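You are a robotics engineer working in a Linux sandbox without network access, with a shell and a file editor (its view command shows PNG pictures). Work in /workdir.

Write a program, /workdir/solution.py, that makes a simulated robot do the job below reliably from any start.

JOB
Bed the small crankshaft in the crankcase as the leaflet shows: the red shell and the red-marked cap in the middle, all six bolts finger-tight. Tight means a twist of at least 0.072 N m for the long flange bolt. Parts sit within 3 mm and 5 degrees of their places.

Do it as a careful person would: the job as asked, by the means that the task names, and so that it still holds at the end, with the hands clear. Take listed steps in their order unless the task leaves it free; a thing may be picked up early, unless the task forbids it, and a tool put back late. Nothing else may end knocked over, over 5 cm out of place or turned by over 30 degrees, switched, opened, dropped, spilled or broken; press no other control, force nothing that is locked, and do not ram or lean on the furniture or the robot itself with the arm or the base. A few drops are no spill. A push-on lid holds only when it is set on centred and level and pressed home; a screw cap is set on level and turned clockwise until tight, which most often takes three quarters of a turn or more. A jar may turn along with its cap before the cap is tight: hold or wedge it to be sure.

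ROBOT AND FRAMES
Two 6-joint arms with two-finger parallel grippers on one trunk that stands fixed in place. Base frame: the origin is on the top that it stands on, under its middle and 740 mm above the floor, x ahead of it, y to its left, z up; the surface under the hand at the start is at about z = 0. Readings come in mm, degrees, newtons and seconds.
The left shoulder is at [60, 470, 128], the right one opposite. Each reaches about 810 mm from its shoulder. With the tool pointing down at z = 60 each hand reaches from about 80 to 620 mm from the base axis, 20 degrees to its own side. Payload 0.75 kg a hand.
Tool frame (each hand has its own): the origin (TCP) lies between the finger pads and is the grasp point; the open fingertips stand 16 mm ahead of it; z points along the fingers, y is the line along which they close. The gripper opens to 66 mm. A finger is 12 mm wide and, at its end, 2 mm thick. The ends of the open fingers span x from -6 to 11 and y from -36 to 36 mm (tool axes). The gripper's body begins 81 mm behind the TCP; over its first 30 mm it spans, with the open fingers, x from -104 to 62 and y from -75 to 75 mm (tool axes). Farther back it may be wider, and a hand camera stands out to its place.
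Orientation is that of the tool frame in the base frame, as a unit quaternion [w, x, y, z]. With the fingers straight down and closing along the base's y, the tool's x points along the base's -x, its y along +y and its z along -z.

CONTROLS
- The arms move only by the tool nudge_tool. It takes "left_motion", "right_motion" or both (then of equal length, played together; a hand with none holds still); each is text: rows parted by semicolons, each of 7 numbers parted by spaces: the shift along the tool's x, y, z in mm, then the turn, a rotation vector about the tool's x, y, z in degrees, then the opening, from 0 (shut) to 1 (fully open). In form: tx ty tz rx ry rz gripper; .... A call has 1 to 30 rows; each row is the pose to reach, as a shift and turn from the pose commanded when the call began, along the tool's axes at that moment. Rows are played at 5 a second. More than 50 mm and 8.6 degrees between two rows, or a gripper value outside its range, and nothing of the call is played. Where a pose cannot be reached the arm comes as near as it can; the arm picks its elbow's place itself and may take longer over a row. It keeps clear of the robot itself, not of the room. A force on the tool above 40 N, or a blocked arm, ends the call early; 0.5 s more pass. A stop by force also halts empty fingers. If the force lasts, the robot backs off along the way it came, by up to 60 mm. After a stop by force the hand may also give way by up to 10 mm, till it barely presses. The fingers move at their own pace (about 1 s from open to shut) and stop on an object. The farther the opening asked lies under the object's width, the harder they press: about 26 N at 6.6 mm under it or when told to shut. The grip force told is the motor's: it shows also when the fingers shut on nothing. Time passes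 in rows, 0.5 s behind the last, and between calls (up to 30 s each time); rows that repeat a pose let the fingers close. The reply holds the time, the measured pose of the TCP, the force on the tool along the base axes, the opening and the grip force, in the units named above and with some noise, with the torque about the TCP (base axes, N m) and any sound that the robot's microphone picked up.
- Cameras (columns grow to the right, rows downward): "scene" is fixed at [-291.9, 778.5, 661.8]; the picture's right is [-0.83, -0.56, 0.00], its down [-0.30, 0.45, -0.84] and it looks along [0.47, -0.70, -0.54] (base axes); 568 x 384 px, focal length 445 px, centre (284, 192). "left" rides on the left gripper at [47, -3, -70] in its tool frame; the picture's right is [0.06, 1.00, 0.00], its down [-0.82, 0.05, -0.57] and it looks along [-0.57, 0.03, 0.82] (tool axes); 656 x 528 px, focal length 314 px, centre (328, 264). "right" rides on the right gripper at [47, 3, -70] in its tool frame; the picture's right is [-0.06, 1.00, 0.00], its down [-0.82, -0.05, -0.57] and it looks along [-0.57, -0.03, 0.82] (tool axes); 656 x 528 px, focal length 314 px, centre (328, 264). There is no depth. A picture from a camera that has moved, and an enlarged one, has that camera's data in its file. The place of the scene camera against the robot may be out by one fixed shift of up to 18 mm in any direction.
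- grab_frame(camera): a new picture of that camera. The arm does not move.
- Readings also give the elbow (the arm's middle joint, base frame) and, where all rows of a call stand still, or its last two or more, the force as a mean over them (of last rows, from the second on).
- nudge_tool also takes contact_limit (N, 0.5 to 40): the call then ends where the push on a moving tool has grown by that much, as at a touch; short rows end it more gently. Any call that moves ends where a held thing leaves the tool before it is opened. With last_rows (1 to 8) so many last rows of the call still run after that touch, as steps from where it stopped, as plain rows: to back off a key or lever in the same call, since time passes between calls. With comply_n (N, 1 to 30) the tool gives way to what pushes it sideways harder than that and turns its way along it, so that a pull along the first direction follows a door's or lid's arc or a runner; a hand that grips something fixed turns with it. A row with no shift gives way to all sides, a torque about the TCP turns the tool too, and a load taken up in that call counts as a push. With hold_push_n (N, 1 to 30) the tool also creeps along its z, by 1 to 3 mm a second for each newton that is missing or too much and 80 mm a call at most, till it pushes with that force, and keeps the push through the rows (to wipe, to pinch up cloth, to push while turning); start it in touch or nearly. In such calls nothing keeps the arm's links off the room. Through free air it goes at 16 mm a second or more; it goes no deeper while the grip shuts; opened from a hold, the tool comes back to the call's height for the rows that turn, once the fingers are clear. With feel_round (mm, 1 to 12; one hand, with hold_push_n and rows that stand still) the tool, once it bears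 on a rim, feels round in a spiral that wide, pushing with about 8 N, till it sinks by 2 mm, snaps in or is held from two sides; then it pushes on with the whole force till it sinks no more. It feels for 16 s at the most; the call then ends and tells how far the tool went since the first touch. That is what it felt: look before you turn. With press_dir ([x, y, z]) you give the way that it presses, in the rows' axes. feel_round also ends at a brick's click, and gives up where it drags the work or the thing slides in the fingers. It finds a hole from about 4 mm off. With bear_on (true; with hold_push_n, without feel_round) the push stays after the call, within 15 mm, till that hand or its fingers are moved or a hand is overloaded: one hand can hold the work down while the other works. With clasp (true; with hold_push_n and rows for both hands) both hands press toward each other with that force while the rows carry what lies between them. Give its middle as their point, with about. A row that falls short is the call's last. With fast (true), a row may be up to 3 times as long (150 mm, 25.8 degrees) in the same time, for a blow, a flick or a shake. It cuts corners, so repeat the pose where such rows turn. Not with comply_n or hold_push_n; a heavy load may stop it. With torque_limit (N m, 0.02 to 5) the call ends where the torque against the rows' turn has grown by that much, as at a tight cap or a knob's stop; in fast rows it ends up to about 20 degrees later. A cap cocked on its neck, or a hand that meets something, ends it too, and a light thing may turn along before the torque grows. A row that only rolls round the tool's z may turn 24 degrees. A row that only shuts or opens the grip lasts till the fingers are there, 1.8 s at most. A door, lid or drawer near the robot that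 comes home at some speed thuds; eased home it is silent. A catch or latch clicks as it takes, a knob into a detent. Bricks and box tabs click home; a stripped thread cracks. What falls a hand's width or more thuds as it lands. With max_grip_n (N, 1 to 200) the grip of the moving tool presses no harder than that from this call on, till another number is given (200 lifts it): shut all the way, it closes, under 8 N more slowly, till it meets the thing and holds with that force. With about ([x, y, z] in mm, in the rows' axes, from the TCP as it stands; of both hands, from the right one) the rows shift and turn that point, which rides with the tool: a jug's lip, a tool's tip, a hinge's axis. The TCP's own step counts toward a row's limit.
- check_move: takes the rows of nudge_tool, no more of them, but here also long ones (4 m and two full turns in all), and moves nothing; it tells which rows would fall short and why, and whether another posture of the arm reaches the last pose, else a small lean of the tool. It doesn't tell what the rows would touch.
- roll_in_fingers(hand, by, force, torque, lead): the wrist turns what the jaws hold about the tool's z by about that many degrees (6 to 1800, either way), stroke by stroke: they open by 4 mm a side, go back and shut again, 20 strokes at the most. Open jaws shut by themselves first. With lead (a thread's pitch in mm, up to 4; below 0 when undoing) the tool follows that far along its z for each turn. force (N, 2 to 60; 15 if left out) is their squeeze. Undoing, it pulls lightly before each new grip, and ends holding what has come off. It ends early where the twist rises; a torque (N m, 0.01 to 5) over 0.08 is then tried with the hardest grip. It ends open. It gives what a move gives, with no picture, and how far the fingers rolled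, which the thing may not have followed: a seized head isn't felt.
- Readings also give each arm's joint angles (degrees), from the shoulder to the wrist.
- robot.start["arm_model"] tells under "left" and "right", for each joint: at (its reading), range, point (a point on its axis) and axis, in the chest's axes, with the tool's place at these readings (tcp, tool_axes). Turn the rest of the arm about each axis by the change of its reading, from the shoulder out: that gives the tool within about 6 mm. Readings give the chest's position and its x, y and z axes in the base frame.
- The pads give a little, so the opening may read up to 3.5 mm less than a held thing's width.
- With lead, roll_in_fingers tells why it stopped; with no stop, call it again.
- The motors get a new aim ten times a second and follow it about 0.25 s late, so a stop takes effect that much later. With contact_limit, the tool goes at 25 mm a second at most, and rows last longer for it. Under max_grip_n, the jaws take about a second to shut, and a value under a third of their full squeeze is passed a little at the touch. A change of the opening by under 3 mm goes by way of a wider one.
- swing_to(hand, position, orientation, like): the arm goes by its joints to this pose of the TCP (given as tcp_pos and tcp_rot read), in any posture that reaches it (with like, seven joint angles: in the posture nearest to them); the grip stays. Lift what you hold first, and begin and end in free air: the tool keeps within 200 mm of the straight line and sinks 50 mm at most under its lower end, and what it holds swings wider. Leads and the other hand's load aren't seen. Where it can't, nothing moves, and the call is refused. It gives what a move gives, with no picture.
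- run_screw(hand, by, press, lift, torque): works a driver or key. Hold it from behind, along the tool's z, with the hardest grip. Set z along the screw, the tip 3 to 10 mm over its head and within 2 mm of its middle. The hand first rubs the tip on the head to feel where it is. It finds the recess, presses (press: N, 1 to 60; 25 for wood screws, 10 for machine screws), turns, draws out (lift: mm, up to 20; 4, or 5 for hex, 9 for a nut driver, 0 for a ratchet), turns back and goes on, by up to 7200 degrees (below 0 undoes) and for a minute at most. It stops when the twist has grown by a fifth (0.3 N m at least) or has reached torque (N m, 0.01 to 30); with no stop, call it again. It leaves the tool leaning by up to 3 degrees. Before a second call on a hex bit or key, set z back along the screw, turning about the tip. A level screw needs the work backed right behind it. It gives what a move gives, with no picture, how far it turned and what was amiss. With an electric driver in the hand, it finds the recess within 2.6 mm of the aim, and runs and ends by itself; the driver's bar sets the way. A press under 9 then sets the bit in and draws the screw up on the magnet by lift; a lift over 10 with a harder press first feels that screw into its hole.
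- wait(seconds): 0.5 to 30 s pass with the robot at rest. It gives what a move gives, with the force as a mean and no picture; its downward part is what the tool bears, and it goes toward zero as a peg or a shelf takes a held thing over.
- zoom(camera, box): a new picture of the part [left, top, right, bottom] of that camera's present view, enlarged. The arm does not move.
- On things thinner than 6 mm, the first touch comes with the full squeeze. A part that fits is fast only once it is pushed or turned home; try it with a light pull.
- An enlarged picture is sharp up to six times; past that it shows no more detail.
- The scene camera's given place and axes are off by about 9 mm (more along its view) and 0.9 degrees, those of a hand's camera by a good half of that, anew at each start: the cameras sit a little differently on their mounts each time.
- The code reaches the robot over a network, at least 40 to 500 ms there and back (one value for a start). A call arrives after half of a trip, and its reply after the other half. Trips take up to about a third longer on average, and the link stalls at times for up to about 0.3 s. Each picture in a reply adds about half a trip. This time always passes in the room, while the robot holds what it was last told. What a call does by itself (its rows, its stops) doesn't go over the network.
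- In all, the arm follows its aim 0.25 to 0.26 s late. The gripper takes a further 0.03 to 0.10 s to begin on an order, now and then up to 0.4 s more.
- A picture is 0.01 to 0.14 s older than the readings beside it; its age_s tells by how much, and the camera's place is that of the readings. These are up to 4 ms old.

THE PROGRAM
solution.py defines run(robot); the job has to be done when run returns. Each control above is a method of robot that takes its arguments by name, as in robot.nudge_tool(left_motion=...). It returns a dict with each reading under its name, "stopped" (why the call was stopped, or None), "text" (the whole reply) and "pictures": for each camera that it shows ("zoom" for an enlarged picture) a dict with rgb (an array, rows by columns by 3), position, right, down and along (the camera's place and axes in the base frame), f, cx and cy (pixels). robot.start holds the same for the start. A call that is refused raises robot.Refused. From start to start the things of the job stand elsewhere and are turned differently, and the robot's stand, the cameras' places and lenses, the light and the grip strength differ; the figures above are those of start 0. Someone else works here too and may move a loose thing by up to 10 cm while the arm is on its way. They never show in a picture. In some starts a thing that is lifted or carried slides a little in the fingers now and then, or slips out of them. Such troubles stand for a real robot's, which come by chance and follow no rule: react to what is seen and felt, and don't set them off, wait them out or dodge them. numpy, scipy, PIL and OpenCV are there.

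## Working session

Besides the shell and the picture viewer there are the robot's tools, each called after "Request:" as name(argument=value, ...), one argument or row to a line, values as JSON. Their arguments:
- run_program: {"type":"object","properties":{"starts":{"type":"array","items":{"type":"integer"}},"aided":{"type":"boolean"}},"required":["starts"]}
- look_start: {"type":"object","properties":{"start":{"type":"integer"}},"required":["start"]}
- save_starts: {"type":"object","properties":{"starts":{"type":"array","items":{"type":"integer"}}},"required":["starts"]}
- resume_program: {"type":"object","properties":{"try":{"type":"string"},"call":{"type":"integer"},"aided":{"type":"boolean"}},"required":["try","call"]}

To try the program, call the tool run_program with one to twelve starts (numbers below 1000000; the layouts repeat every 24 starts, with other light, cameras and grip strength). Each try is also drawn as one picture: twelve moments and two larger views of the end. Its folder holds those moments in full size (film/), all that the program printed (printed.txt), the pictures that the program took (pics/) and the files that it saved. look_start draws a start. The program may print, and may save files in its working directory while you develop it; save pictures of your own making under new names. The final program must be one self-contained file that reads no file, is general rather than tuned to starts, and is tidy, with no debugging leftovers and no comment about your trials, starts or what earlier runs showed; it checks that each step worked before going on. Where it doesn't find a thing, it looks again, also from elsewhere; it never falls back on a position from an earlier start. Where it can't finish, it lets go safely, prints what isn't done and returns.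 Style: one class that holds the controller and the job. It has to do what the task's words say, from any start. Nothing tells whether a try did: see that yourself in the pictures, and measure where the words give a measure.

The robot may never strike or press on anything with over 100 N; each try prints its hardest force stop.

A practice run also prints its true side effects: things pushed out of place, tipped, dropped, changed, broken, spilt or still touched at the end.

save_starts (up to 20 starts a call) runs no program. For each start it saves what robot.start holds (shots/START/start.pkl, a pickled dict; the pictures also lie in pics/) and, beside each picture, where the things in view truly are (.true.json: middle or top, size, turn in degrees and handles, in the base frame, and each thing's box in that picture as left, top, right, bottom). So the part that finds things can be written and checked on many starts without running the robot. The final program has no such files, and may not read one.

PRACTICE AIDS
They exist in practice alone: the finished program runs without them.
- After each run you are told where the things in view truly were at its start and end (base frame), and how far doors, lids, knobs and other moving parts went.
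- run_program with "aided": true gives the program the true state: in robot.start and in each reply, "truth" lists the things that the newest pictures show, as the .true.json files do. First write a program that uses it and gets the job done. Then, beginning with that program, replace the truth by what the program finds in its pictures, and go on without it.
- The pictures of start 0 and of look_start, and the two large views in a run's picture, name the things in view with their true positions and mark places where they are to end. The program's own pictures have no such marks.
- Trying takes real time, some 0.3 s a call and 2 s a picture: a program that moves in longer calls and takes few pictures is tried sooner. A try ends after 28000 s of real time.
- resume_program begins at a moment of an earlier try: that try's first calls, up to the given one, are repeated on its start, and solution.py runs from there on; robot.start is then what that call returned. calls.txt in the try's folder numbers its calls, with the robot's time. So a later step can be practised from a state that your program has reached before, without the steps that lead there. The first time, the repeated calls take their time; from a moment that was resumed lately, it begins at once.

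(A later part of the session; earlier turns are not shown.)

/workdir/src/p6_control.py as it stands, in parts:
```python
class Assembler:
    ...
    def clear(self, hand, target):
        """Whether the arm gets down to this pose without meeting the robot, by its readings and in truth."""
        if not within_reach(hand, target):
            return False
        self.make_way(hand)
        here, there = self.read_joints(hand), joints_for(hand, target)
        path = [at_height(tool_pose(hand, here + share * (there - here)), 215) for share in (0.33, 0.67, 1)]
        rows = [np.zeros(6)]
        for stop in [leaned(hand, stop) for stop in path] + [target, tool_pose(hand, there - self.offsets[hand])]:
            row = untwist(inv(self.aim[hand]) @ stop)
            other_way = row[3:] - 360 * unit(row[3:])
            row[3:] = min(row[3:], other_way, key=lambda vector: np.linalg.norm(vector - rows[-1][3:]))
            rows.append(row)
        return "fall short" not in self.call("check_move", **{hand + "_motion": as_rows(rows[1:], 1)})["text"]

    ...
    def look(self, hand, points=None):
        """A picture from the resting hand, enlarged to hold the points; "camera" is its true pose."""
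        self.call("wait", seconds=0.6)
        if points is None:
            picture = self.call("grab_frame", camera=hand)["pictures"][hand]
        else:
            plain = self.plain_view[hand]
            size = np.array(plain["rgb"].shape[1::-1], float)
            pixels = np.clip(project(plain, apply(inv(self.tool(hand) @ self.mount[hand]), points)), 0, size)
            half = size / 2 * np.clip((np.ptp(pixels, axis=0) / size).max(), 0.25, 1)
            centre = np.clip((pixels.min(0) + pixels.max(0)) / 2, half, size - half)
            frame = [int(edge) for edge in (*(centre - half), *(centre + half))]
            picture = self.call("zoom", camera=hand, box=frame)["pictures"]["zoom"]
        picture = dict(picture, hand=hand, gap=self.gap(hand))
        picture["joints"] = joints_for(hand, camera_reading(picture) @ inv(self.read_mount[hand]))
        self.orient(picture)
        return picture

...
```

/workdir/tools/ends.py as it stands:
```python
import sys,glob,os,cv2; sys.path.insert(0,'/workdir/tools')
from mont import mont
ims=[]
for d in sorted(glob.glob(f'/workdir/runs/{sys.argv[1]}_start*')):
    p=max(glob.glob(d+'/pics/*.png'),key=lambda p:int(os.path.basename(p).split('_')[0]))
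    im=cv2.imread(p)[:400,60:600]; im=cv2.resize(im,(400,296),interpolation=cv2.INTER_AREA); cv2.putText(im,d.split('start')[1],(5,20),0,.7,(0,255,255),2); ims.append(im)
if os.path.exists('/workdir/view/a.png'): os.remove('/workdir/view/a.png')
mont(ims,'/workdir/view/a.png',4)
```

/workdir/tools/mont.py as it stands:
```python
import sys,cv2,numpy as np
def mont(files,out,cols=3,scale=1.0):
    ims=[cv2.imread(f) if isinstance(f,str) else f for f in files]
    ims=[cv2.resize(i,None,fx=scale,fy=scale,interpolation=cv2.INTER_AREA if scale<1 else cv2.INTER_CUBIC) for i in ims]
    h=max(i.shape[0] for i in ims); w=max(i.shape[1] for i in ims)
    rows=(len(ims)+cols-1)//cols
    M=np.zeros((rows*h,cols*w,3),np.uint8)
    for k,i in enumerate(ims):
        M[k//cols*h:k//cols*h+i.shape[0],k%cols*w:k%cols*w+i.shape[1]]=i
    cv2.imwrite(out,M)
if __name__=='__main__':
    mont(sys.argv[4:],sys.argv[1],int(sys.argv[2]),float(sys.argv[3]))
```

Request:
run_program(
  starts=[220,221,222,223,224,225,226,227,228,229],
)

```text
start 220: the program ran to its end; ended at 2102 s after 1373 calls; force stops 0; side effects: none; picture: runs/051_start220/film.png
truly, at the start (base frame, mm): small crankshaft middle [210.0, 255.0, 42.0], turned -103.0 degrees; copper bearing shell middle [61.0, 310.0, 21.0], turned -120.0 degrees; narrow main cap middle [226.0, -237.0, 14.0], turned -83.0 degrees; red bearing shell middle [9.0, 220.0, 21.0], turned -120.0 degrees; wide main cap middle [228.0, -172.0, 14.0], turned -68.0 degrees; copper bearing shell middle [35.0, 265.0, 21.0], turned -120.0 degrees; narrow main cap middle [278.0, -371.0, 14.0], turned -115.0 degrees; long flange bolt middle [54.0, -261.0, 29.0], turned -65.0 degrees; long flange bolt middle [96.0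, -241.0, 29.0], turned -65.0 degrees; long flange bolt middle [74.0, -303.0, 29.0], turned -65.0 degrees; long flange bolt middle [116.0, -283.0, 29.0], turned -65.0 degrees; long flange bolt middle [94.0, -344.0, 29.0], turned -65.0 degrees; long flange bolt middle [135.0, -324.0, 29.0], turned -65.0 degrees; grey bench bin middle [590.0, 450.0, 38.0], turned -94.0 degrees; crankshaft holder middle [208.0, 246.0, 19.0], turned -103.0 degrees; long bolt holder middle [95.0, -293.0, 15.0], turned -65.0 degrees
truly, at the end (base frame, mm): small crankshaft middle [160.0, -10.0, 72.0], turned -90.0 degrees; narrow main cap middle [160.0, 46.0, 86.0], turned -91.0 degrees; wide main cap middle [160.0, -20.0, 86.0], turned -90.0 degrees; narrow main cap middle [160.0, -86.0, 86.0], turned -90.0 degrees; long flange bolt middle [187.0, -20.0, 85.0], turned -104.0 degrees; long flange bolt middle [134.0, -20.0, 85.0], turned -166.0 degrees; long flange bolt middle [186.0, 46.0, 85.0], turned -122.0 degrees; long flange bolt middle [133.0, 46.0, 85.0], turned -105.0 degrees; long flange bolt middle [187.0, -86.0, 85.0], turned 153.0 degrees; long flange bolt middle [134.0, -86.0, 85.0], turned -107.0 degrees; long bolt holder middle [95.0, -292.0, 15.0], turned -65.0 degrees; crankshaft holder middle [208.0, 246.0, 19.0], turned -103.0 degrees; shell holder middle [35.0, 248.0, 12.0], turned -120.0 degrees; leaflet middle [450.0, -66.0, 133.0], turned -105.0 degrees
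Done: the crankshaft is bedded and all six bolts are finger-tight.

start 221: the program ran to its end; ended at 2608 s after 1711 calls; force stops 1, the hardest at 40 N; side effects: none; picture: runs/051_start221/film.png
truly, at the start (base frame, mm): small crankshaft middle [277.0, 236.0, 42.0], turned -88.0 degrees; copper bearing shell middle [20.0, 250.0, 21.0], turned -84.0 degrees; narrow main cap middle [294.0, -288.0, 14.0], turned -81.0 degrees; red bearing shell middle [32.0, 146.0, 21.0], turned -84.0 degrees; wide main cap middle [298.0, -160.0, 14.0], turned -68.0 degrees; copper bearing shell middle [26.0, 198.0, 21.0], turned -84.0 degrees; narrow main cap middle [250.0, -363.0, 14.0], turned -79.0 degrees; long flange bolt middle [16.0, -206.0, 29.0], turned -115.0 degrees; long flange bolt middle [58.0, -226.0, 29.0], turned -115.0 degrees; long flange bolt middle [-3.0, -248.0, 29.0], turned -115.0 degrees; long flange bolt middle [38.0, -268.0, 29.0], turned -115.0 degrees; long flange bolt middle [-23.0, -289.0, 29.0], turned -115.0 degrees; long flange bolt middle [19.0, -309.0, 29.0], turned -115.0 degrees; grey bench bin middle [590.0, 450.0, 38.0], turned -94.0 degrees; long bolt holder middle [17.0, -258.0, 15.0], turned -115.0 degrees; crankshaft holder middle [277.0, 227.0, 19.0], turned -88.0 degrees
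truly, at the end (base frame, mm): small crankshaft middle [160.0, -11.0, 72.0], turned -90.0 degrees; narrow main cap middle [160.0, 46.0, 86.0], turned -90.0 degrees; wide main cap middle [160.0, -20.0, 86.0], turned -89.0 degrees; narrow main cap middle [160.0, -86.0, 86.0], turned -91.0 degrees; long flange bolt middle [134.0, -20.0, 85.0], turned -106.0 degrees; long flange bolt middle [187.0, -20.0, 85.0], turned -106.0 degrees; long flange bolt middle [133.0, 46.0, 85.0], turned -169.0 degrees; long flange bolt middle [186.0, 46.0, 85.0], turned -107.0 degrees; long flange bolt middle [134.0, -86.0, 85.0], turned -107.0 degrees; long flange bolt middle [187.0, -86.0, 85.0], turned -166.0 degrees; long bolt holder middle [17.0, -258.0, 15.0], turned -115.0 degrees; crankshaft holder middle [278.0, 228.0, 19.0], turned -86.0 degrees; shell holder middle [26.0, 197.0, 12.0], turned -84.0 degrees; leaflet middle [463.0, -107.0, 133.0], turned -91.0 degrees
Done: the crankshaft is bedded and all six bolts are finger-tight.

start 222: the program ran to its end; ended at 2205 s after 1404 calls; force stops 2, the hardest at 40 N; side effects: none; picture: runs/051_start222/film.png
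truly, at the start (base frame, mm): small crankshaft middle [195.0, 285.0, 42.0], turned -78.0 degrees; copper bearing shell middle [19.0, 243.0, 21.0], turned -61.0 degrees; narrow main cap middle [184.0, -198.0, 14.0], turned -62.0 degrees; red bearing shell middle [70.0, 153.0, 21.0], turned -61.0 degrees; wide main cap middle [272.0, -191.0, 14.0], turned -93.0 degrees; copper bearing shell middle [44.0, 198.0, 21.0], turned -61.0 degrees; narrow main cap middle [204.0, -271.0, 14.0], turned -110.0 degrees; long flange bolt middle [36.0, -202.0, 29.0], turned -111.0 degrees; long flange bolt middle [79.0, -219.0, 29.0], turned -111.0 degrees; long flange bolt middle [19.0, -245.0, 29.0], turned -111.0 degrees; long flange bolt middle [62.0, -262.0, 29.0], turned -111.0 degrees; long flange bolt middle [2.0, -288.0, 29.0], turned -111.0 degrees; long flange bolt middle [45.0, -305.0, 29.0], turned -111.0 degrees; grey bench bin middle [590.0, 450.0, 38.0], turned -94.0 degrees; long bolt holder middle [41.0, -254.0, 15.0], turned -111.0 degrees; crankshaft holder middle [197.0, 275.0, 19.0], turned -78.0 degrees
truly, at the end (base frame, mm): small crankshaft middle [160.0, -11.0, 72.0], turned -90.0 degrees; copper bearing shell middle [160.0, -86.0, 63.0], turned -90.0 degrees; narrow main cap middle [160.0, 45.0, 86.0], turned -90.0 degrees; wide main cap middle [160.0, -20.0, 86.0], turned -90.0 degrees; narrow main cap middle [160.0, -86.0, 86.0], turned -90.0 degrees; long flange bolt middle [134.0, -20.0, 85.0], turned -106.0 degrees; long flange bolt middle [187.0, -20.0, 85.0], turned -129.0 degrees; long flange bolt middle [133.0, 46.0, 85.0], turned -107.0 degrees; long flange bolt middle [186.0, 46.0, 85.0], turned -120.0 degrees; long flange bolt middle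 [134.0, -86.0, 85.0], turned -108.0 degrees; long flange bolt middle [187.0, -86.0, 85.0], turned -106.0 degrees; crankshaft holder middle [197.0, 275.0, 19.0], turned -78.0 degrees; long bolt holder middle [41.0, -254.0, 15.0], turned -111.0 degrees; shell holder middle [44.0, 197.0, 12.0], turned -61.0 degrees; leaflet middle [477.0, -72.0, 133.0], turned -76.0 degrees
Done: the crankshaft is bedded and all six bolts are finger-tight.

start 223: the program ran to its end; ended at 3101 s after 1618 calls; force stops 0; side effects: none; picture: runs/051_start223/film.png
truly, at the start (base frame, mm): small crankshaft middle [226.0, 350.0, 42.0], turned -65.0 degrees; copper bearing shell middle [20.0, 312.0, 21.0], turned -83.0 degrees; narrow main cap middle [155.0, -191.0, 14.0], turned -63.0 degrees; red bearing shell middle [33.0, 209.0, 21.0], turned -83.0 degrees; wide main cap middle [242.0, -173.0, 14.0], turned -128.0 degrees; copper bearing shell middle [27.0, 260.0, 21.0], turned -83.0 degrees; narrow main cap middle [332.0, -232.0, 14.0], turned -66.0 degrees; long flange bolt middle [10.0, -195.0, 29.0], turned -105.0 degrees; long flange bolt middle [55.0, -206.0, 29.0], turned -105.0 degrees; long flange bolt middle [-1.0, -239.0, 29.0], turned -105.0 degrees; long flange bolt middle [43.0, -251.0, 29.0], turned -105.0 degrees; long flange bolt middle [-13.0, -284.0, 29.0], turned -105.0 degrees; long flange bolt middle [31.0, -295.0, 29.0], turned -105.0 degrees; leaflet middle [446.0, 65.0, 133.0], turned -94.0 degrees; crankshaft holder middle [230.0, 341.0, 19.0], turned -65.0 degrees; shell holder middle [27.0, 260.0, 12.0], turned -83.0 degrees
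truly, at the end (base frame, mm): small crankshaft middle [160.0, 40.0, 72.0], turned -90.0 degrees; narrow main cap middle [160.0, 96.0, 86.0], turned -90.0 degrees; wide main cap middle [160.0, 30.0, 86.0], turned -90.0 degrees; narrow main cap middle [160.0, -36.0, 86.0], turned -90.0 degrees; long flange bolt middle [134.0, -36.0, 85.0], turned -177.0 degrees; long flange bolt middle [187.0, -36.0, 85.0], turned -106.0 degrees; long flange bolt middle [133.0, 30.0, 85.0], turned -125.0 degrees; long flange bolt middle [186.0, 30.0, 85.0], turned -162.0 degrees; long flange bolt middle [133.0, 96.0, 85.0], turned -107.0 degrees; long flange bolt middle [186.0, 96.0, 85.0], turned -165.0 degrees; crankshaft holder middle [230.0, 341.0, 19.0], turned -65.0 degrees; long bolt holder middle [21.0, -245.0, 15.0], turned -105.0 degrees; shell holder middle [29.0, 259.0, 12.0], turned -82.0 degrees; leaflet middle [446.0, 65.0, 133.0], turned -94.0 degrees
Done: the crankshaft is bedded and all six bolts are finger-tight.

start 224: the program ran to its end; ended at 3209 s after 1797 calls; force stops 0; side effects: none; picture: runs/051_start224/film.png
truly, at the start (base frame, mm): small crankshaft middle [237.0, 389.0, 42.0], turned -124.0 degrees; copper bearing shell middle [-3.0, 327.0, 21.0], turned -54.0 degrees; narrow main cap middle [132.0, -108.0, 14.0], turned -110.0 degrees; red bearing shell middle [59.0, 243.0, 21.0], turned -54.0 degrees; wide main cap middle [249.0, -111.0, 14.0], turned -69.0 degrees; copper bearing shell middle [28.0, 285.0, 21.0], turned -54.0 degrees; narrow main cap middle [209.0, -237.0, 14.0], turned -127.0 degrees; long flange bolt middle [4.0, -129.0, 29.0], turned -90.0 degrees; long flange bolt middle [50.0, -129.0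, 29.0], turned -90.0 degrees; long flange bolt middle [4.0, -175.0, 29.0], turned -90.0 degrees; long flange bolt middle [50.0, -175.0, 29.0], turned -90.0 degrees; long flange bolt middle [5.0, -221.0, 29.0], turned -90.0 degrees; long flange bolt middle [51.0, -221.0, 29.0], turned -90.0 degrees; leaflet middle [475.0, 191.0, 133.0], turned -84.0 degrees; crankshaft holder middle [231.0, 381.0, 19.0], turned -124.0 degrees; long bolt holder middle [27.0, -175.0, 15.0], turned -90.0 degrees
truly, at the end (base frame, mm): small crankshaft middle [160.0, 89.0, 72.0], turned -90.0 degrees; narrow main cap middle [160.0, 14.0, 86.0], turned -90.0 degrees; wide main cap middle [160.0, 80.0, 86.0], turned -90.0 degrees; narrow main cap middle [160.0, 146.0, 86.0], turned -90.0 degrees; long flange bolt middle [133.0, 14.0, 85.0], turned -106.0 degrees; long flange bolt middle [186.0, 14.0, 85.0], turned -106.0 degrees; long flange bolt middle [133.0, 80.0, 85.0], turned -167.0 degrees; long flange bolt middle [186.0, 80.0, 85.0], turned -105.0 degrees; long flange bolt middle [133.0, 146.0, 85.0], turned -108.0 degrees; long flange bolt middle [186.0, 146.0, 85.0], turned -106.0 degrees; shell holder middle [28.0, 284.0, 12.0], turned -53.0 degrees; crankshaft holder middle [231.0, 381.0, 19.0], turned -124.0 degrees; long bolt holder middle [27.0, -175.0, 15.0], turned -90.0 degrees; leaflet middle [475.0, 191.0, 133.0], turned -84.0 degrees
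Done: the crankshaft is bedded and all six bolts are finger-tight.

start 225: the program ran to its end; ended at 2179 s after 1427 calls; force stops 0; side effects: none; picture: runs/051_start225/film.png
truly, at the start (base frame, mm): small crankshaft middle [252.0, 315.0, 42.0], turned -115.0 degrees; copper bearing shell middle [125.0, 335.0, 21.0], turned -92.0 degrees; narrow main cap middle [246.0, -292.0, 14.0], turned -76.0 degrees; red bearing shell middle [121.0, 231.0, 21.0], turned -92.0 degrees; wide main cap middle [201.0, -168.0, 14.0], turned -88.0 degrees; copper bearing shell middle [123.0, 283.0, 21.0], turned -92.0 degrees; narrow main cap middle [315.0, -352.0, 14.0], turned -116.0 degrees; long flange bolt middle [69.0, -189.0, 29.0], turned -115.0 degrees; long flange bolt middle [111.0, -208.0, 29.0], turned -115.0 degrees; long flange bolt middle [50.0, -231.0, 29.0], turned -115.0 degrees; long flange bolt middle [92.0, -250.0, 29.0], turned -115.0 degrees; long flange bolt middle [31.0, -272.0, 29.0], turned -115.0 degrees; long flange bolt middle [72.0, -292.0, 29.0], turned -115.0 degrees; grey bench bin middle [590.0, 450.0, 38.0], turned -94.0 degrees; crankshaft holder middle [248.0, 307.0, 19.0], turned -115.0 degrees; leaflet middle [403.0, -57.0, 133.0], turned -89.0 degrees
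truly, at the end (base frame, mm): small crankshaft middle [160.0, -11.0, 72.0], turned -90.0 degrees; narrow main cap middle [160.0, -86.0, 86.0], turned -90.0 degrees; wide main cap middle [160.0, -20.0, 86.0], turned -90.0 degrees; narrow main cap middle [160.0, 46.0, 86.0], turned -90.0 degrees; long flange bolt middle [134.0, -20.0, 85.0], turned -106.0 degrees; long flange bolt middle [187.0, -20.0, 85.0], turned -108.0 degrees; long flange bolt middle [133.0, 46.0, 85.0], turned -127.0 degrees; long flange bolt middle [186.0, 46.0, 85.0], turned -107.0 degrees; long flange bolt middle [134.0, -86.0, 85.0], turned -106.0 degrees; long flange bolt middle [187.0, -86.0, 85.0], turned -107.0 degrees; shell holder middle [123.0, 283.0, 12.0], turned -93.0 degrees; long bolt holder middle [71.0, -240.0, 15.0], turned -115.0 degrees; crankshaft holder middle [248.0, 307.0, 19.0], turned -115.0 degrees; leaflet middle [403.0, -57.0, 133.0], turned -89.0 degrees
Done: the crankshaft is bedded and all six bolts are finger-tight.

start 226: the program ran to its end; ended at 2408 s after 1661 calls; force stops 0; side effects: none; picture: runs/051_start226/film.png
truly, at the start (base frame, mm): small crankshaft middle [230.0, 323.0, 42.0], turned -104.0 degrees; copper bearing shell middle [-10.0, 325.0, 21.0], turned -70.0 degrees; narrow main cap middle [212.0, -136.0, 14.0], turned -62.0 degrees; red bearing shell middle [26.0, 228.0, 21.0], turned -70.0 degrees; wide main cap middle [134.0, -64.0, 14.0], turned -91.0 degrees; copper bearing shell middle [8.0, 276.0, 21.0], turned -70.0 degrees; narrow main cap middle [268.0, -252.0, 14.0], turned -78.0 degrees; leaflet middle [455.0, 44.0, 133.0], turned -76.0 degrees; long bolt holder middle [89.0, -224.0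, 15.0], turned -114.0 degrees; crankshaft holder middle [228.0, 314.0, 19.0], turned -104.0 degrees
truly, at the end (base frame, mm): small crankshaft middle [160.0, 90.0, 72.0], turned -90.0 degrees; narrow main cap middle [160.0, 14.0, 86.0], turned -90.0 degrees; wide main cap middle [160.0, 80.0, 86.0], turned -90.0 degrees; narrow main cap middle [160.0, 146.0, 86.0], turned -90.0 degrees; long flange bolt middle [133.0, 14.0, 85.0], turned -126.0 degrees; long flange bolt middle [133.0, 80.0, 85.0], turned -107.0 degrees; long flange bolt middle [186.0, 80.0, 85.0], turned -126.0 degrees; long flange bolt middle [133.0, 146.0, 85.0], turned -108.0 degrees; long flange bolt middle [186.0, 146.0, 85.0], turned -126.0 degrees; long bolt holder middle [89.0, -223.0, 15.0], turned -114.0 degrees; crankshaft holder middle [228.0, 313.0, 19.0], turned -104.0 degrees; shell holder middle [8.0, 277.0, 12.0], turned -70.0 degrees; leaflet middle [455.0, 44.0, 133.0], turned -76.0 degrees
Done: the crankshaft is bedded and all six bolts are finger-tight.

start 227: the program ran to its end; ended at 2002 s after 1321 calls; force stops 0; side effects: none; picture: runs/051_start227/film.png
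truly, at the start (base frame, mm): small crankshaft middle [47.0, -249.0, 42.0], turned 83.0 degrees; copper bearing shell middle [261.0, -265.0, 21.0], turned 110.0 degrees; narrow main cap middle [37.0, 295.0, 14.0], turned 100.0 degrees; red bearing shell middle [226.0, -167.0, 21.0], turned 110.0 degrees; wide main cap middle [65.0, 211.0, 14.0], turned 92.0 degrees; copper bearing shell middle [244.0, -216.0, 21.0], turned 110.0 degrees; narrow main cap middle [209.0, 245.0, 14.0], turned 54.0 degrees; long flange bolt middle [341.0, 151.0, 29.0], turned 89.0 degrees; long flange bolt middle [295.0, 151.0, 29.0], turned 89.0 degrees; long flange bolt middle [341.0, 197.0, 29.0], turned 89.0 degrees; long flange bolt middle [295.0, 197.0, 29.0], turned 89.0 degrees; long flange bolt middle [342.0, 243.0, 29.0], turned 89.0 degrees; long flange bolt middle [296.0, 243.0, 29.0], turned 89.0 degrees; long bolt holder middle [318.0, 197.0, 15.0], turned 89.0 degrees; shell holder middle [244.0, -216.0, 12.0], turned 110.0 degrees; crankshaft holder middle [48.0, -240.0, 19.0], turned 83.0 degrees
truly, at the end (base frame, mm): small crankshaft middle [140.0, 11.0, 72.0], turned 90.0 degrees; narrow main cap middle [140.0, 86.0, 86.0], turned 90.0 degrees; wide main cap middle [140.0, 20.0, 86.0], turned 90.0 degrees; narrow main cap middle [140.0, -46.0, 86.0], turned 90.0 degrees; long flange bolt middle [114.0, 20.0, 85.0], turned 72.0 degrees; long flange bolt middle [167.0, 20.0, 85.0], turned 73.0 degrees; long flange bolt middle [113.0, -46.0, 85.0], turned 55.0 degrees; long flange bolt middle [114.0, 86.0, 85.0], turned 73.0 degrees; long flange bolt middle [166.0, -46.0, 85.0], turned 74.0 degrees; long flange bolt middle [167.0, 86.0, 85.0], turned 73.0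 degrees; crankshaft holder middle [48.0, -240.0, 19.0], turned 83.0 degrees; shell holder middle [245.0, -215.0, 12.0], turned 110.0 degrees; long bolt holder middle [318.0, 197.0, 15.0], turned 89.0 degrees; leaflet middle [-189.0, 36.0, 133.0], turned 86.0 degrees
Done: the crankshaft is bedded and all six bolts are finger-tight.

start 228: the program ran to its end; ended at 2205 s after 1380 calls; force stops 0; side effects: none; picture: runs/051_start228/film.png
truly, at the start (base frame, mm): small crankshaft middle [185.0, 332.0, 42.0], turned -87.0 degrees; copper bearing shell middle [-33.0, 280.0, 21.0], turned -59.0 degrees; narrow main cap middle [134.0, -175.0, 14.0], turned -80.0 degrees; red bearing shell middle [21.0, 192.0, 21.0], turned -59.0 degrees; wide main cap middle [239.0, -195.0, 14.0], turned -91.0 degrees; copper bearing shell middle [-6.0, 236.0, 21.0], turned -59.0 degrees; narrow main cap middle [141.0, -292.0, 14.0], turned -79.0 degrees; grey bench bin middle [590.0, 450.0, 38.0], turned -94.0 degrees; crankshaft holder middle [185.0, 322.0, 19.0], turned -87.0 degrees; long bolt holder middle [41.0, -282.0, 15.0], turned -89.0 degrees; leaflet middle [444.0, -44.0, 133.0], turned -73.0 degrees
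truly, at the end (base frame, mm): small crankshaft middle [160.0, -11.0, 72.0], turned -90.0 degrees; narrow main cap middle [160.0, 46.0, 86.0], turned -89.0 degrees; wide main cap middle [160.0, -20.0, 86.0], turned -90.0 degrees; narrow main cap middle [160.0, -86.0, 86.0], turned -90.0 degrees; long flange bolt middle [133.0, -20.0, 85.0], turned -108.0 degrees; long flange bolt middle [186.0, -20.0, 85.0], turned -107.0 degrees; long flange bolt middle [134.0, 46.0, 85.0], turned -108.0 degrees; long flange bolt middle [187.0, 46.0, 85.0], turned -167.0 degrees; long flange bolt middle [187.0, -86.0, 85.0], turned -166.0 degrees; crankshaft holder middle [185.0, 322.0, 19.0], turned -87.0 degrees; long bolt holder middle [41.0, -282.0, 15.0], turned -89.0 degrees; shell holder middle [-7.0, 235.0, 12.0], turned -59.0 degrees; leaflet middle [444.0, -44.0, 133.0], turned -73.0 degrees
Done: the crankshaft is bedded and all six bolts are finger-tight.

start 229: the program ran to its end; ended at 2568 s after 1737 calls; force stops 0; side effects: none; picture: runs/051_start229/film.png
truly, at the start (base frame, mm): small crankshaft middle [241.0, 391.0, 42.0], turned -117.0 degrees; copper bearing shell middle [17.0, 281.0, 21.0], turned -99.0 degrees; narrow main cap middle [305.0, -130.0, 14.0], turned -49.0 degrees; red bearing shell middle [-1.0, 178.0, 21.0], turned -99.0 degrees; wide main cap middle [187.0, -70.0, 14.0], turned -86.0 degrees; copper bearing shell middle [8.0, 229.0, 21.0], turned -99.0 degrees; narrow main cap middle [131.0, -247.0, 14.0], turned -74.0 degrees; long flange bolt middle [69.0, -89.0, 29.0], turned -92.0 degrees; long flange bolt middle [115.0, -91.0, 29.0], turned -92.0 degrees; long flange bolt middle [67.0, -135.0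, 29.0], turned -92.0 degrees; long flange bolt middle [113.0, -137.0, 29.0], turned -92.0 degrees; long flange bolt middle [65.0, -181.0, 29.0], turned -92.0 degrees; long flange bolt middle [111.0, -183.0, 29.0], turned -92.0 degrees; leaflet middle [464.0, -32.0, 133.0], turned -92.0 degrees; long bolt holder middle [90.0, -136.0, 15.0], turned -92.0 degrees; crankshaft holder middle [237.0, 382.0, 19.0], turned -117.0 degrees
truly, at the end (base frame, mm): small crankshaft middle [160.0, 90.0, 72.0], turned -90.0 degrees; narrow main cap middle [160.0, 14.0, 86.0], turned -90.0 degrees; wide main cap middle [160.0, 81.0, 86.0], turned -90.0 degrees; narrow main cap middle [160.0, 146.0, 86.0], turned -90.0 degrees; long flange bolt middle [186.0, 14.0, 87.0], turned 61.0 degrees; long flange bolt middle [134.0, 14.0, 85.0], turned -105.0 degrees; long flange bolt middle [186.0, 80.0, 85.0], turned -162.0 degrees; long flange bolt middle [133.0, 80.0, 85.0], turned -108.0 degrees; long flange bolt middle [187.0, 146.0, 85.0], turned -107.0 degrees; long flange bolt middle [134.0, 146.0, 85.0], turned -109.0 degrees; crankshaft holder middle [237.0, 382.0, 19.0], turned -117.0 degrees; shell holder middle [8.0, 230.0, 12.0], turned -100.0 degrees; long bolt holder middle [90.0, -136.0, 15.0], turned -92.0 degrees; leaflet middle [464.0, -32.0, 133.0], turned -92.0 degrees
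Stopped: 1 of the bolts would not come tight. Not done: tightening the bolts.
```

```bash
cd /workdir; python3 tools/ends.py 051; ls runs/051_start229; cat runs/051_start229/printed.txt | tail -5; tail -3 runs/051_start229/calls.txt | cut -c1-250
```

```text
calls.txt
film
film.png
pics
printed.txt
solution.py
Stopped: 1 of the bolts would not come tight. Not done: tightening the bolts.
1735 2563.6 s nudge_tool
1736 2566.8 s nudge_tool
1737 2568.3 s nudge_tool
```

View /workdir/view/a.png

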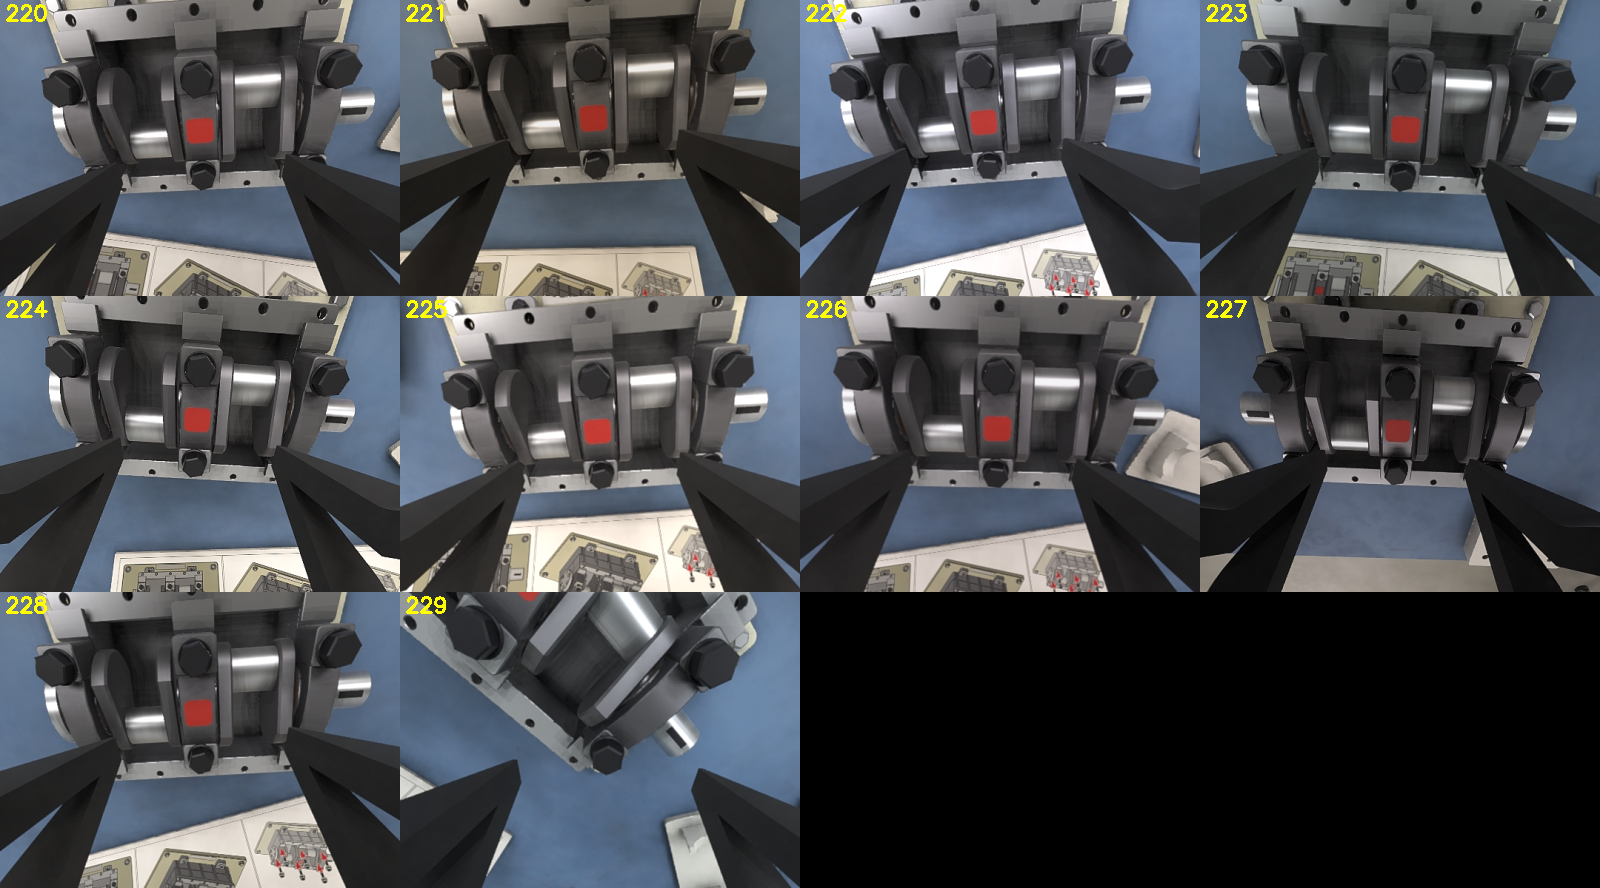

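```bash
cd /workdir && awk '{print $1,$2,$4}' runs/051_start229/calls.txt | awk '{k=$3; if(k!=p){if(p!="")printf "%s x%d @%s | ", p, n, f; n=0; f=$1; p=k} n++} END{print p,n,f}' | sed 's/nudge_tool/n/g; s/grab_frame/G/g; s/zoom/Z/g; s/wait x1 @[0-9]* | //g; s/check_move/c/g' | tail -c 2600; echo; ls runs/051_start229/pics | tail -50 | tr '\n' ' '; cat src/dev_tail.py exp_res.py
```

```text
 x21 @561 | Z x1 @583 | n x2 @584 | G x1 @587 | n x18 @588 | G x1 @607 | n x3 @608 | c x1 @611 | n x2 @612 | Z x1 @615 | n x27 @616 | Z x1 @644 | n x2 @645 | G x1 @648 | n x12 @649 | G x1 @662 | n x4 @663 | Z x1 @668 | c x1 @669 | n x1 @670 | Z x1 @672 | n x14 @673 | Z x1 @688 | n x2 @689 | G x1 @692 | n x15 @693 | G x1 @709 | n x3 @710 | c x1 @713 | n x2 @714 | Z x1 @717 | n x16 @718 | Z x1 @735 | n x2 @736 | G x1 @739 | n x19 @740 | G x1 @760 | n x4 @761 | Z x1 @766 | c x1 @767 | n x1 @768 | Z x1 @770 | n x9 @771 | Z x1 @781 | n x2 @782 | G x1 @785 | n x11 @786 | G x1 @798 | n x3 @799 | c x1 @802 | n x2 @803 | Z x1 @806 | n x8 @807 | Z x1 @816 | n x2 @817 | G x1 @820 | n x11 @821 | G x1 @833 | n x4 @834 | Z x1 @839 | c x1 @840 | n x1 @841 | Z x1 @843 | n x33 @844 | Z x1 @878 | n x2 @879 | G x1 @882 | n x21 @883 | G x1 @905 | n x3 @906 | c x1 @909 | n x2 @910 | Z x1 @913 | n x22 @914 | Z x1 @937 | n x2 @938 | G x1 @941 | n x16 @942 | G x1 @959 | n x4 @960 | Z x1 @965 | c x1 @966 | n x1 @967 | Z x1 @969 | n x16 @970 | Z x1 @987 | n x2 @988 | G x1 @991 | n x20 @992 | G x1 @1013 | n x3 @1014 | Z x1 @1018 | c x1 @1019 | n x1 @1020 | Z x1 @1022 | n x17 @1023 | Z x1 @1041 | n x2 @1042 | G x1 @1045 | n x20 @1046 | G x1 @1067 | n x5 @1068 | Z x1 @1074 | n x89 @1075 | G x1 @1165 | n x4 @1166 | Z x1 @1171 | n x97 @1172 | G x1 @1270 | n x4 @1271 | Z x1 @1276 | n x90 @1277 | G x1 @1368 | n x4 @1369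 | Z x1 @1374 | n x2 @1375 | swing_to x1 @1377 | n x1 @1378 | swing_to x1 @1379 | n x1 @1380 | swing_to x1 @1381 | n x8 @1382 | G x1 @1391 | n x4 @1392 | Z x1 @1397 | n x2 @1398 | swing_to x1 @1400 | n x1 @1401 | swing_to x1 @1402 | n x1 @1403 | swing_to x1 @1404 | n x8 @1405 | G x1 @1414 | n x4 @1415 | Z x1 @1420 | n x2 @1421 | swing_to x1 @1423 | n x1 @1424 | swing_to x1 @1425 | n x1 @1426 | swing_to x1 @1427 | n x8 @1428 | G x1 @1437 | n x4 @1438 | Z x1 @1443 | n x2 @1444 | swing_to x1 @1446 | n x1 @1447 | swing_to x1 @1448 | n x1 @1449 | swing_to x1 @1450 | n x8 @1451 | G x1 @1460 | n x4 @1461 | Z x1 @1466 | n x2 @1467 | swing_to x1 @1469 | n x1 @1470 | swing_to x1 @1471 | n x1 @1472 | swing_to x1 @1473 | n x6 @1474 | swing_to x1 @1480 | n x6 @1481 | swing_to x1 @1487 | n x6 @1488 | swing_to x1 @1494 | n x6 @1495 | swing_to x1 @1501 | n x6 @1502 | swing_to x1 @1508 | n x6 @1509 | swing_to x1 @1515 | n x6 @1516 | swing_to x1 @1522 | n x6 @1523 | swing_to x1 @1529 | n x6 @1530 | swing_to x1 @1536 | n x2 @1537 | swing_to x1 @1539 | n x5 @1540 | G x1 @1546 | n x4 @1547 | Z x1 @1552 | n x89 @1553 | G x1 @1643 | n x4 @1644 | Z x1 @1649 | n x83 @1650 | G x1 @1734 | n 3 1735

722_zoom.json 722_zoom.png 726_zoom.json 726_zoom.png 742_zoom.json 742_zoom.png 746_right.json 746_right.png 764_right.json 764_right.png 772_zoom.json 772_zoom.png 790_zoom.json 790_zoom.png 795_left.json 795_left.png 816_left.json 816_left.png 822_zoom.json 822_zoom.png 826_zoom.json 826_zoom.png 838_zoom.json 838_zoom.png 842_right.json 842_right.png 855_right.json 855_right.png 863_zoom.json 863_zoom.png 873_zoom.json 873_zoom.png 878_left.json 878_left.png 891_left.json 891_left.png 897_zoom.json 897_zoom.png 901_zoom.json 901_zoom.png 937_zoom.json 937_zoom.png 941_right.json 941_right.png 964_right.json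 964_right.png 972_zoom.json 972_zoom.png 997_zoom.json 997_zoom.png 

import json, resource, zlib, pickle, sys, time, traceback, copy, glob
RESUME=None
def f(v): return '['+' '.join(f'{x:.1f}' for x in np.ravel(v))+']'
class Dev(Assembler):
    def __init__(self, robot):
        self.n=0; self.pics=[]; self.log=[]; self.marks={}; self.lines=[]; self.seen={}; self.shot=0
        if RESUME:
            D=pickle.load(open(min(glob.glob(f'/workdir/runs/{RESUME[0]}*/dump.pkl'),key=len),'rb'))
            self.__dict__.update(D['marks'][RESUME[1]]); self.robot=robot; self.reading=robot.start
            assert self.n==RESUME[1]
            self.__dict__.setdefault('free_twist',{h:[.11] for h in HANDS})
            self.__dict__.setdefault('aim_known',{h:False for h in HANDS})
            for t in self.things:
                t.setdefault('missed',0)
                t.setdefault('holder',next((o for o in self.things if o['kind']==family(t['kind'])+' holder' and o is not t),None))
        else: super().__init__(robot)
    def note(self,*a,loud=False):
        l=f"{self.n} t{self.reading['t']:.0f} "+' '.join(str(round(x,2)) if isinstance(x,float) else str(x) for x in a); self.lines.append(l)
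        if loud: print(l)
    def call(self, control, **a):
        r=super().call(control,**a); self.n+=1
        self.log.append(zlib.compress(pickle.dumps((self.n,control,a,{k:(v[:700] if k=='text' else v) for k,v in r.items() if k!='pictures'}))))
        if r.get('pictures'): self.shot+=1
        if 'left_tcp_pos' in r:
            extra=' '.join(l for l in r['text'].split('\n') if not l.startswith(('t: ','left_','right_','chest','truth')) and 'joints allow' not in l and 'stops so far' not in l)
            if r.get('stopped') or extra: self.note('>>',extra.replace('stopped in ','')[:75],loud=not any(w in extra for w in ('thud','heard','sound')))
        return r
    def look(self, hand, points=None):
        p=super().look(hand,points); p['n']=self.n
        self.pics.append({**{k:v for k,v in p.items() if k!='rgb'},'png':cv2.imencode('.jpg',p['rgb'][:,:,::-1],[1,97])[1].tobytes()}); return p
    def settle(self,hand,target,*a,**k):
        n=self.n; r=super().settle(hand,target,*a,**k)
        self.note('  settle',r,self.n-n,f(pose_error(target,self.tool(hand))),'z',float(target[2,3])); return r
    def fit_standing(self,p,t,*a):
        r=super().fit_standing(p,t,*a); self.note(' standing',t['kind'],r[1],f(untwist(inv(t['place'])@r[0])),'at',f(r[0][:3,3]),loud=r[1]<.56); return r
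    def fit_held(self,p,t):
        r=super().fit_held(p,t); e=untwist(inv(t['held'])@r[0]); self.note(' held',t['kind'],r[1],f(e),loud=r[1]<.5 or abs(e).max()>3); return r
    def fit_case(self,p):
        r=super().fit_case(p); self.note(' case',f(untwist(inv(self.case)@r)),loud=r is self.case); return r
    def fit(self,*a):
        r=super().fit(*a); self.shares=getattr(self,'shares',[])[-40:]+[r[1]]; return r
    def inspect(self,h,t):
        self.shares=[]; r=super().inspect(h,t); self.note('INSPECT',t['kind'],f(t['slot'][:3,3]),max(self.shares[1:]+[0]),None if r is None else f(r),loud=r is None); return r
    def spot(self,p,t,*a):
        r=super().spot(p,t,*a)
        if r: self.note('spot',t['kind'],float(r),f(t['place'][:3,3]),round(heading(t['place'][:3,0])))
        return r
    def take(self,h,t):
        self.note('TAKE',h,t['kind'],f(t['place'][:3,3])); r=super().take(h,t); self.note('taken',t['kind'],r,self.gap(h),loud=not r); return r
    def slide(self,h,t,s):
        e=untwist(inv(t['place'])@s); r=super().slide(h,t,s); self.note('SLID',t['kind'],f(e),r,loud=True); return r
    def let_go(self,h,*a):
        self.note(' let go at',f(apply(inv(self.case)@self.tool(h),FINGERTIP)),'gap',self.gap(h),'F',self.reading[h+'_ft_force']); return super().let_go(h,*a)
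    def install(self,*a):
        self.mark('install '+a[0]); return super().install(*a)
    def tighten(self,b):
        self.mark('tighten'); r=super().tighten(b); self.note('TIGHT',r,loud=not r); return r
    def run_in(self,h,b,c):
        z=b['slot'][2,3]; r=super().run_in(h,b,c); self.note(' run in',r,round((z-b['slot'][2,3])*288),'free',float(np.median(self.free_twist[h])),'max',max(self.free_twist[h]),loud=not r or not 2100<(z-b['slot'][2,3])*288<2300); return r
    def resists(self,h,g):
        t=self.reading[h+'_wrist_torque'][2]; r=super().resists(h,g)
        if r or t>.19: self.note('  resists',r,t,g,self.gap(h))
        return r
    def level(self,h,t,r):
        self.note('LEVEL',t['kind'],float(r),loud=True); return super().level(h,t,r)
    def guesses(self,p,t):
        r=super().guesses(p,t); self.note(' guesses',[P.round().astype(int).tolist() for P in r[:4]]); return r
    def examine(self,t,P):
        r=super().examine(t,P); self.note(' examined',f(P),float(r[0]),*(() if r[1] is None else (f(r[1][:3,3]),'up',f(r[1][2,:3])))); return r
    def hunt(self,t):
        self.mark('hunt'); super().hunt(t); self.note('FOUND',t['kind'],f(t['place'][:3,3]),'up',f(t['place'][2,:3]),loud=True)
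    def hunt_crankshaft(self,t):
        self.mark('hunt crank'); n=self.n; super().hunt_crankshaft(t); self.note('FOUND',t['kind'],f(t['place'][:3,3]),'up',f(t['place'][2,:3]),self.n-n,loud=True)
    def reseat_shells(self):
        self.mark('reseat'); return super().reseat_shells()
    def turn_keyway_up(self):
        self.mark('keyway'); self.note('KEYWAY',loud=True); return super().turn_keyway_up()
    def regrasps(self,h,t,s):
        r=super().regrasps(h,t,s); self.note(' regrasps',len(r),'spot',f(s)); return r
    def transfer(self,h,t,g,goal,w):
        self.note('TRANSFER',h,'lean',round(angle_between((t['place']@g)[:3,2],-Z)),'to',f(goal[:3,3]),'up',f(goal[2,:3])); return super().transfer(h,t,g,goal,w)
    def grasp(self,h,t,*a):
        r=super().grasp(h,t,*a); self.note(' grasp',r,self.gap(h)); return r
    def drag(self,h,t):
        r=super().drag(h,t); self.note('DRAG',r,loud=True); return r
    def feel_for_hole(self,h,T):
        r=super().feel_for_hole(h,T); e=None if r is None else (r-T)[:3,3]; self.note(' hole',None if r is None else f(e),loud=r is None or abs(e).max()>0); return r
    def state(self):
        s={k:v for k,v in self.__dict__.items() if k not in('robot','pics','log','plain_view','reading','marks','lines','install')}
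        s['plain_view']={h:{'f':p['f'],'cx':p['cx'],'cy':p['cy'],'rgb':np.zeros((*p['rgb'].shape[:2],0))} for h,p in self.plain_view.items()}
        return copy.deepcopy(s)
    def mark(self,label=''): self.marks[self.n]=self.state(); self.note('MARK',label); self.dump()
    def dump(self):
        pickle.dump(dict(pics=self.pics,log=self.log,state=self.state(),marks=self.marks),open('dump.pkl','wb'))
        open('notes.txt','w').write('\n'.join(self.lines)+'\n')
def start_number(d):
    import os,re
    m=re.search(r'start(\d+)',os.getcwd())
    if m: return int(m.group(1))
    K=json.load(open('/workdir/tools/starts.json')); v=np.r_[d.robot.start['left_tcp_pos'],d.robot.start['right_tcp_pos'],d.robot.start['pictures']['scene']['position']]
    return int(min(K,key=lambda k:np.abs(np.array(K[k])-v).sum()))
np.set_printoptions(suppress=True,linewidth=200,precision=2)
def run(robot):
    d=Dev(robot); t=time.time()
    try: experiment(d)
    except Exception: print(' | '.join(l.strip()[-70:] for l in traceback.format_exc().split('\n') if l.strip() and 'File' not in l and '^' not in l)[-350:])
    print('real',round(time.time()-t),'cpu',round(time.process_time()),'MB',resource.getrusage(0).ru_maxrss//1024); d.dump()
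_run=run
def run(robot):
    global RESUME
    for name,label in TRIALS:
        for l in open(f'/workdir/runs/{name}/notes.txt'):
            if 'MARK '+label in l and abs(float(l.split()[1][1:])-robot.start['t'])<1.6 and robot.start['t']>5: RESUME=(name,int(l.split()[0]))
    _run(robot)
```

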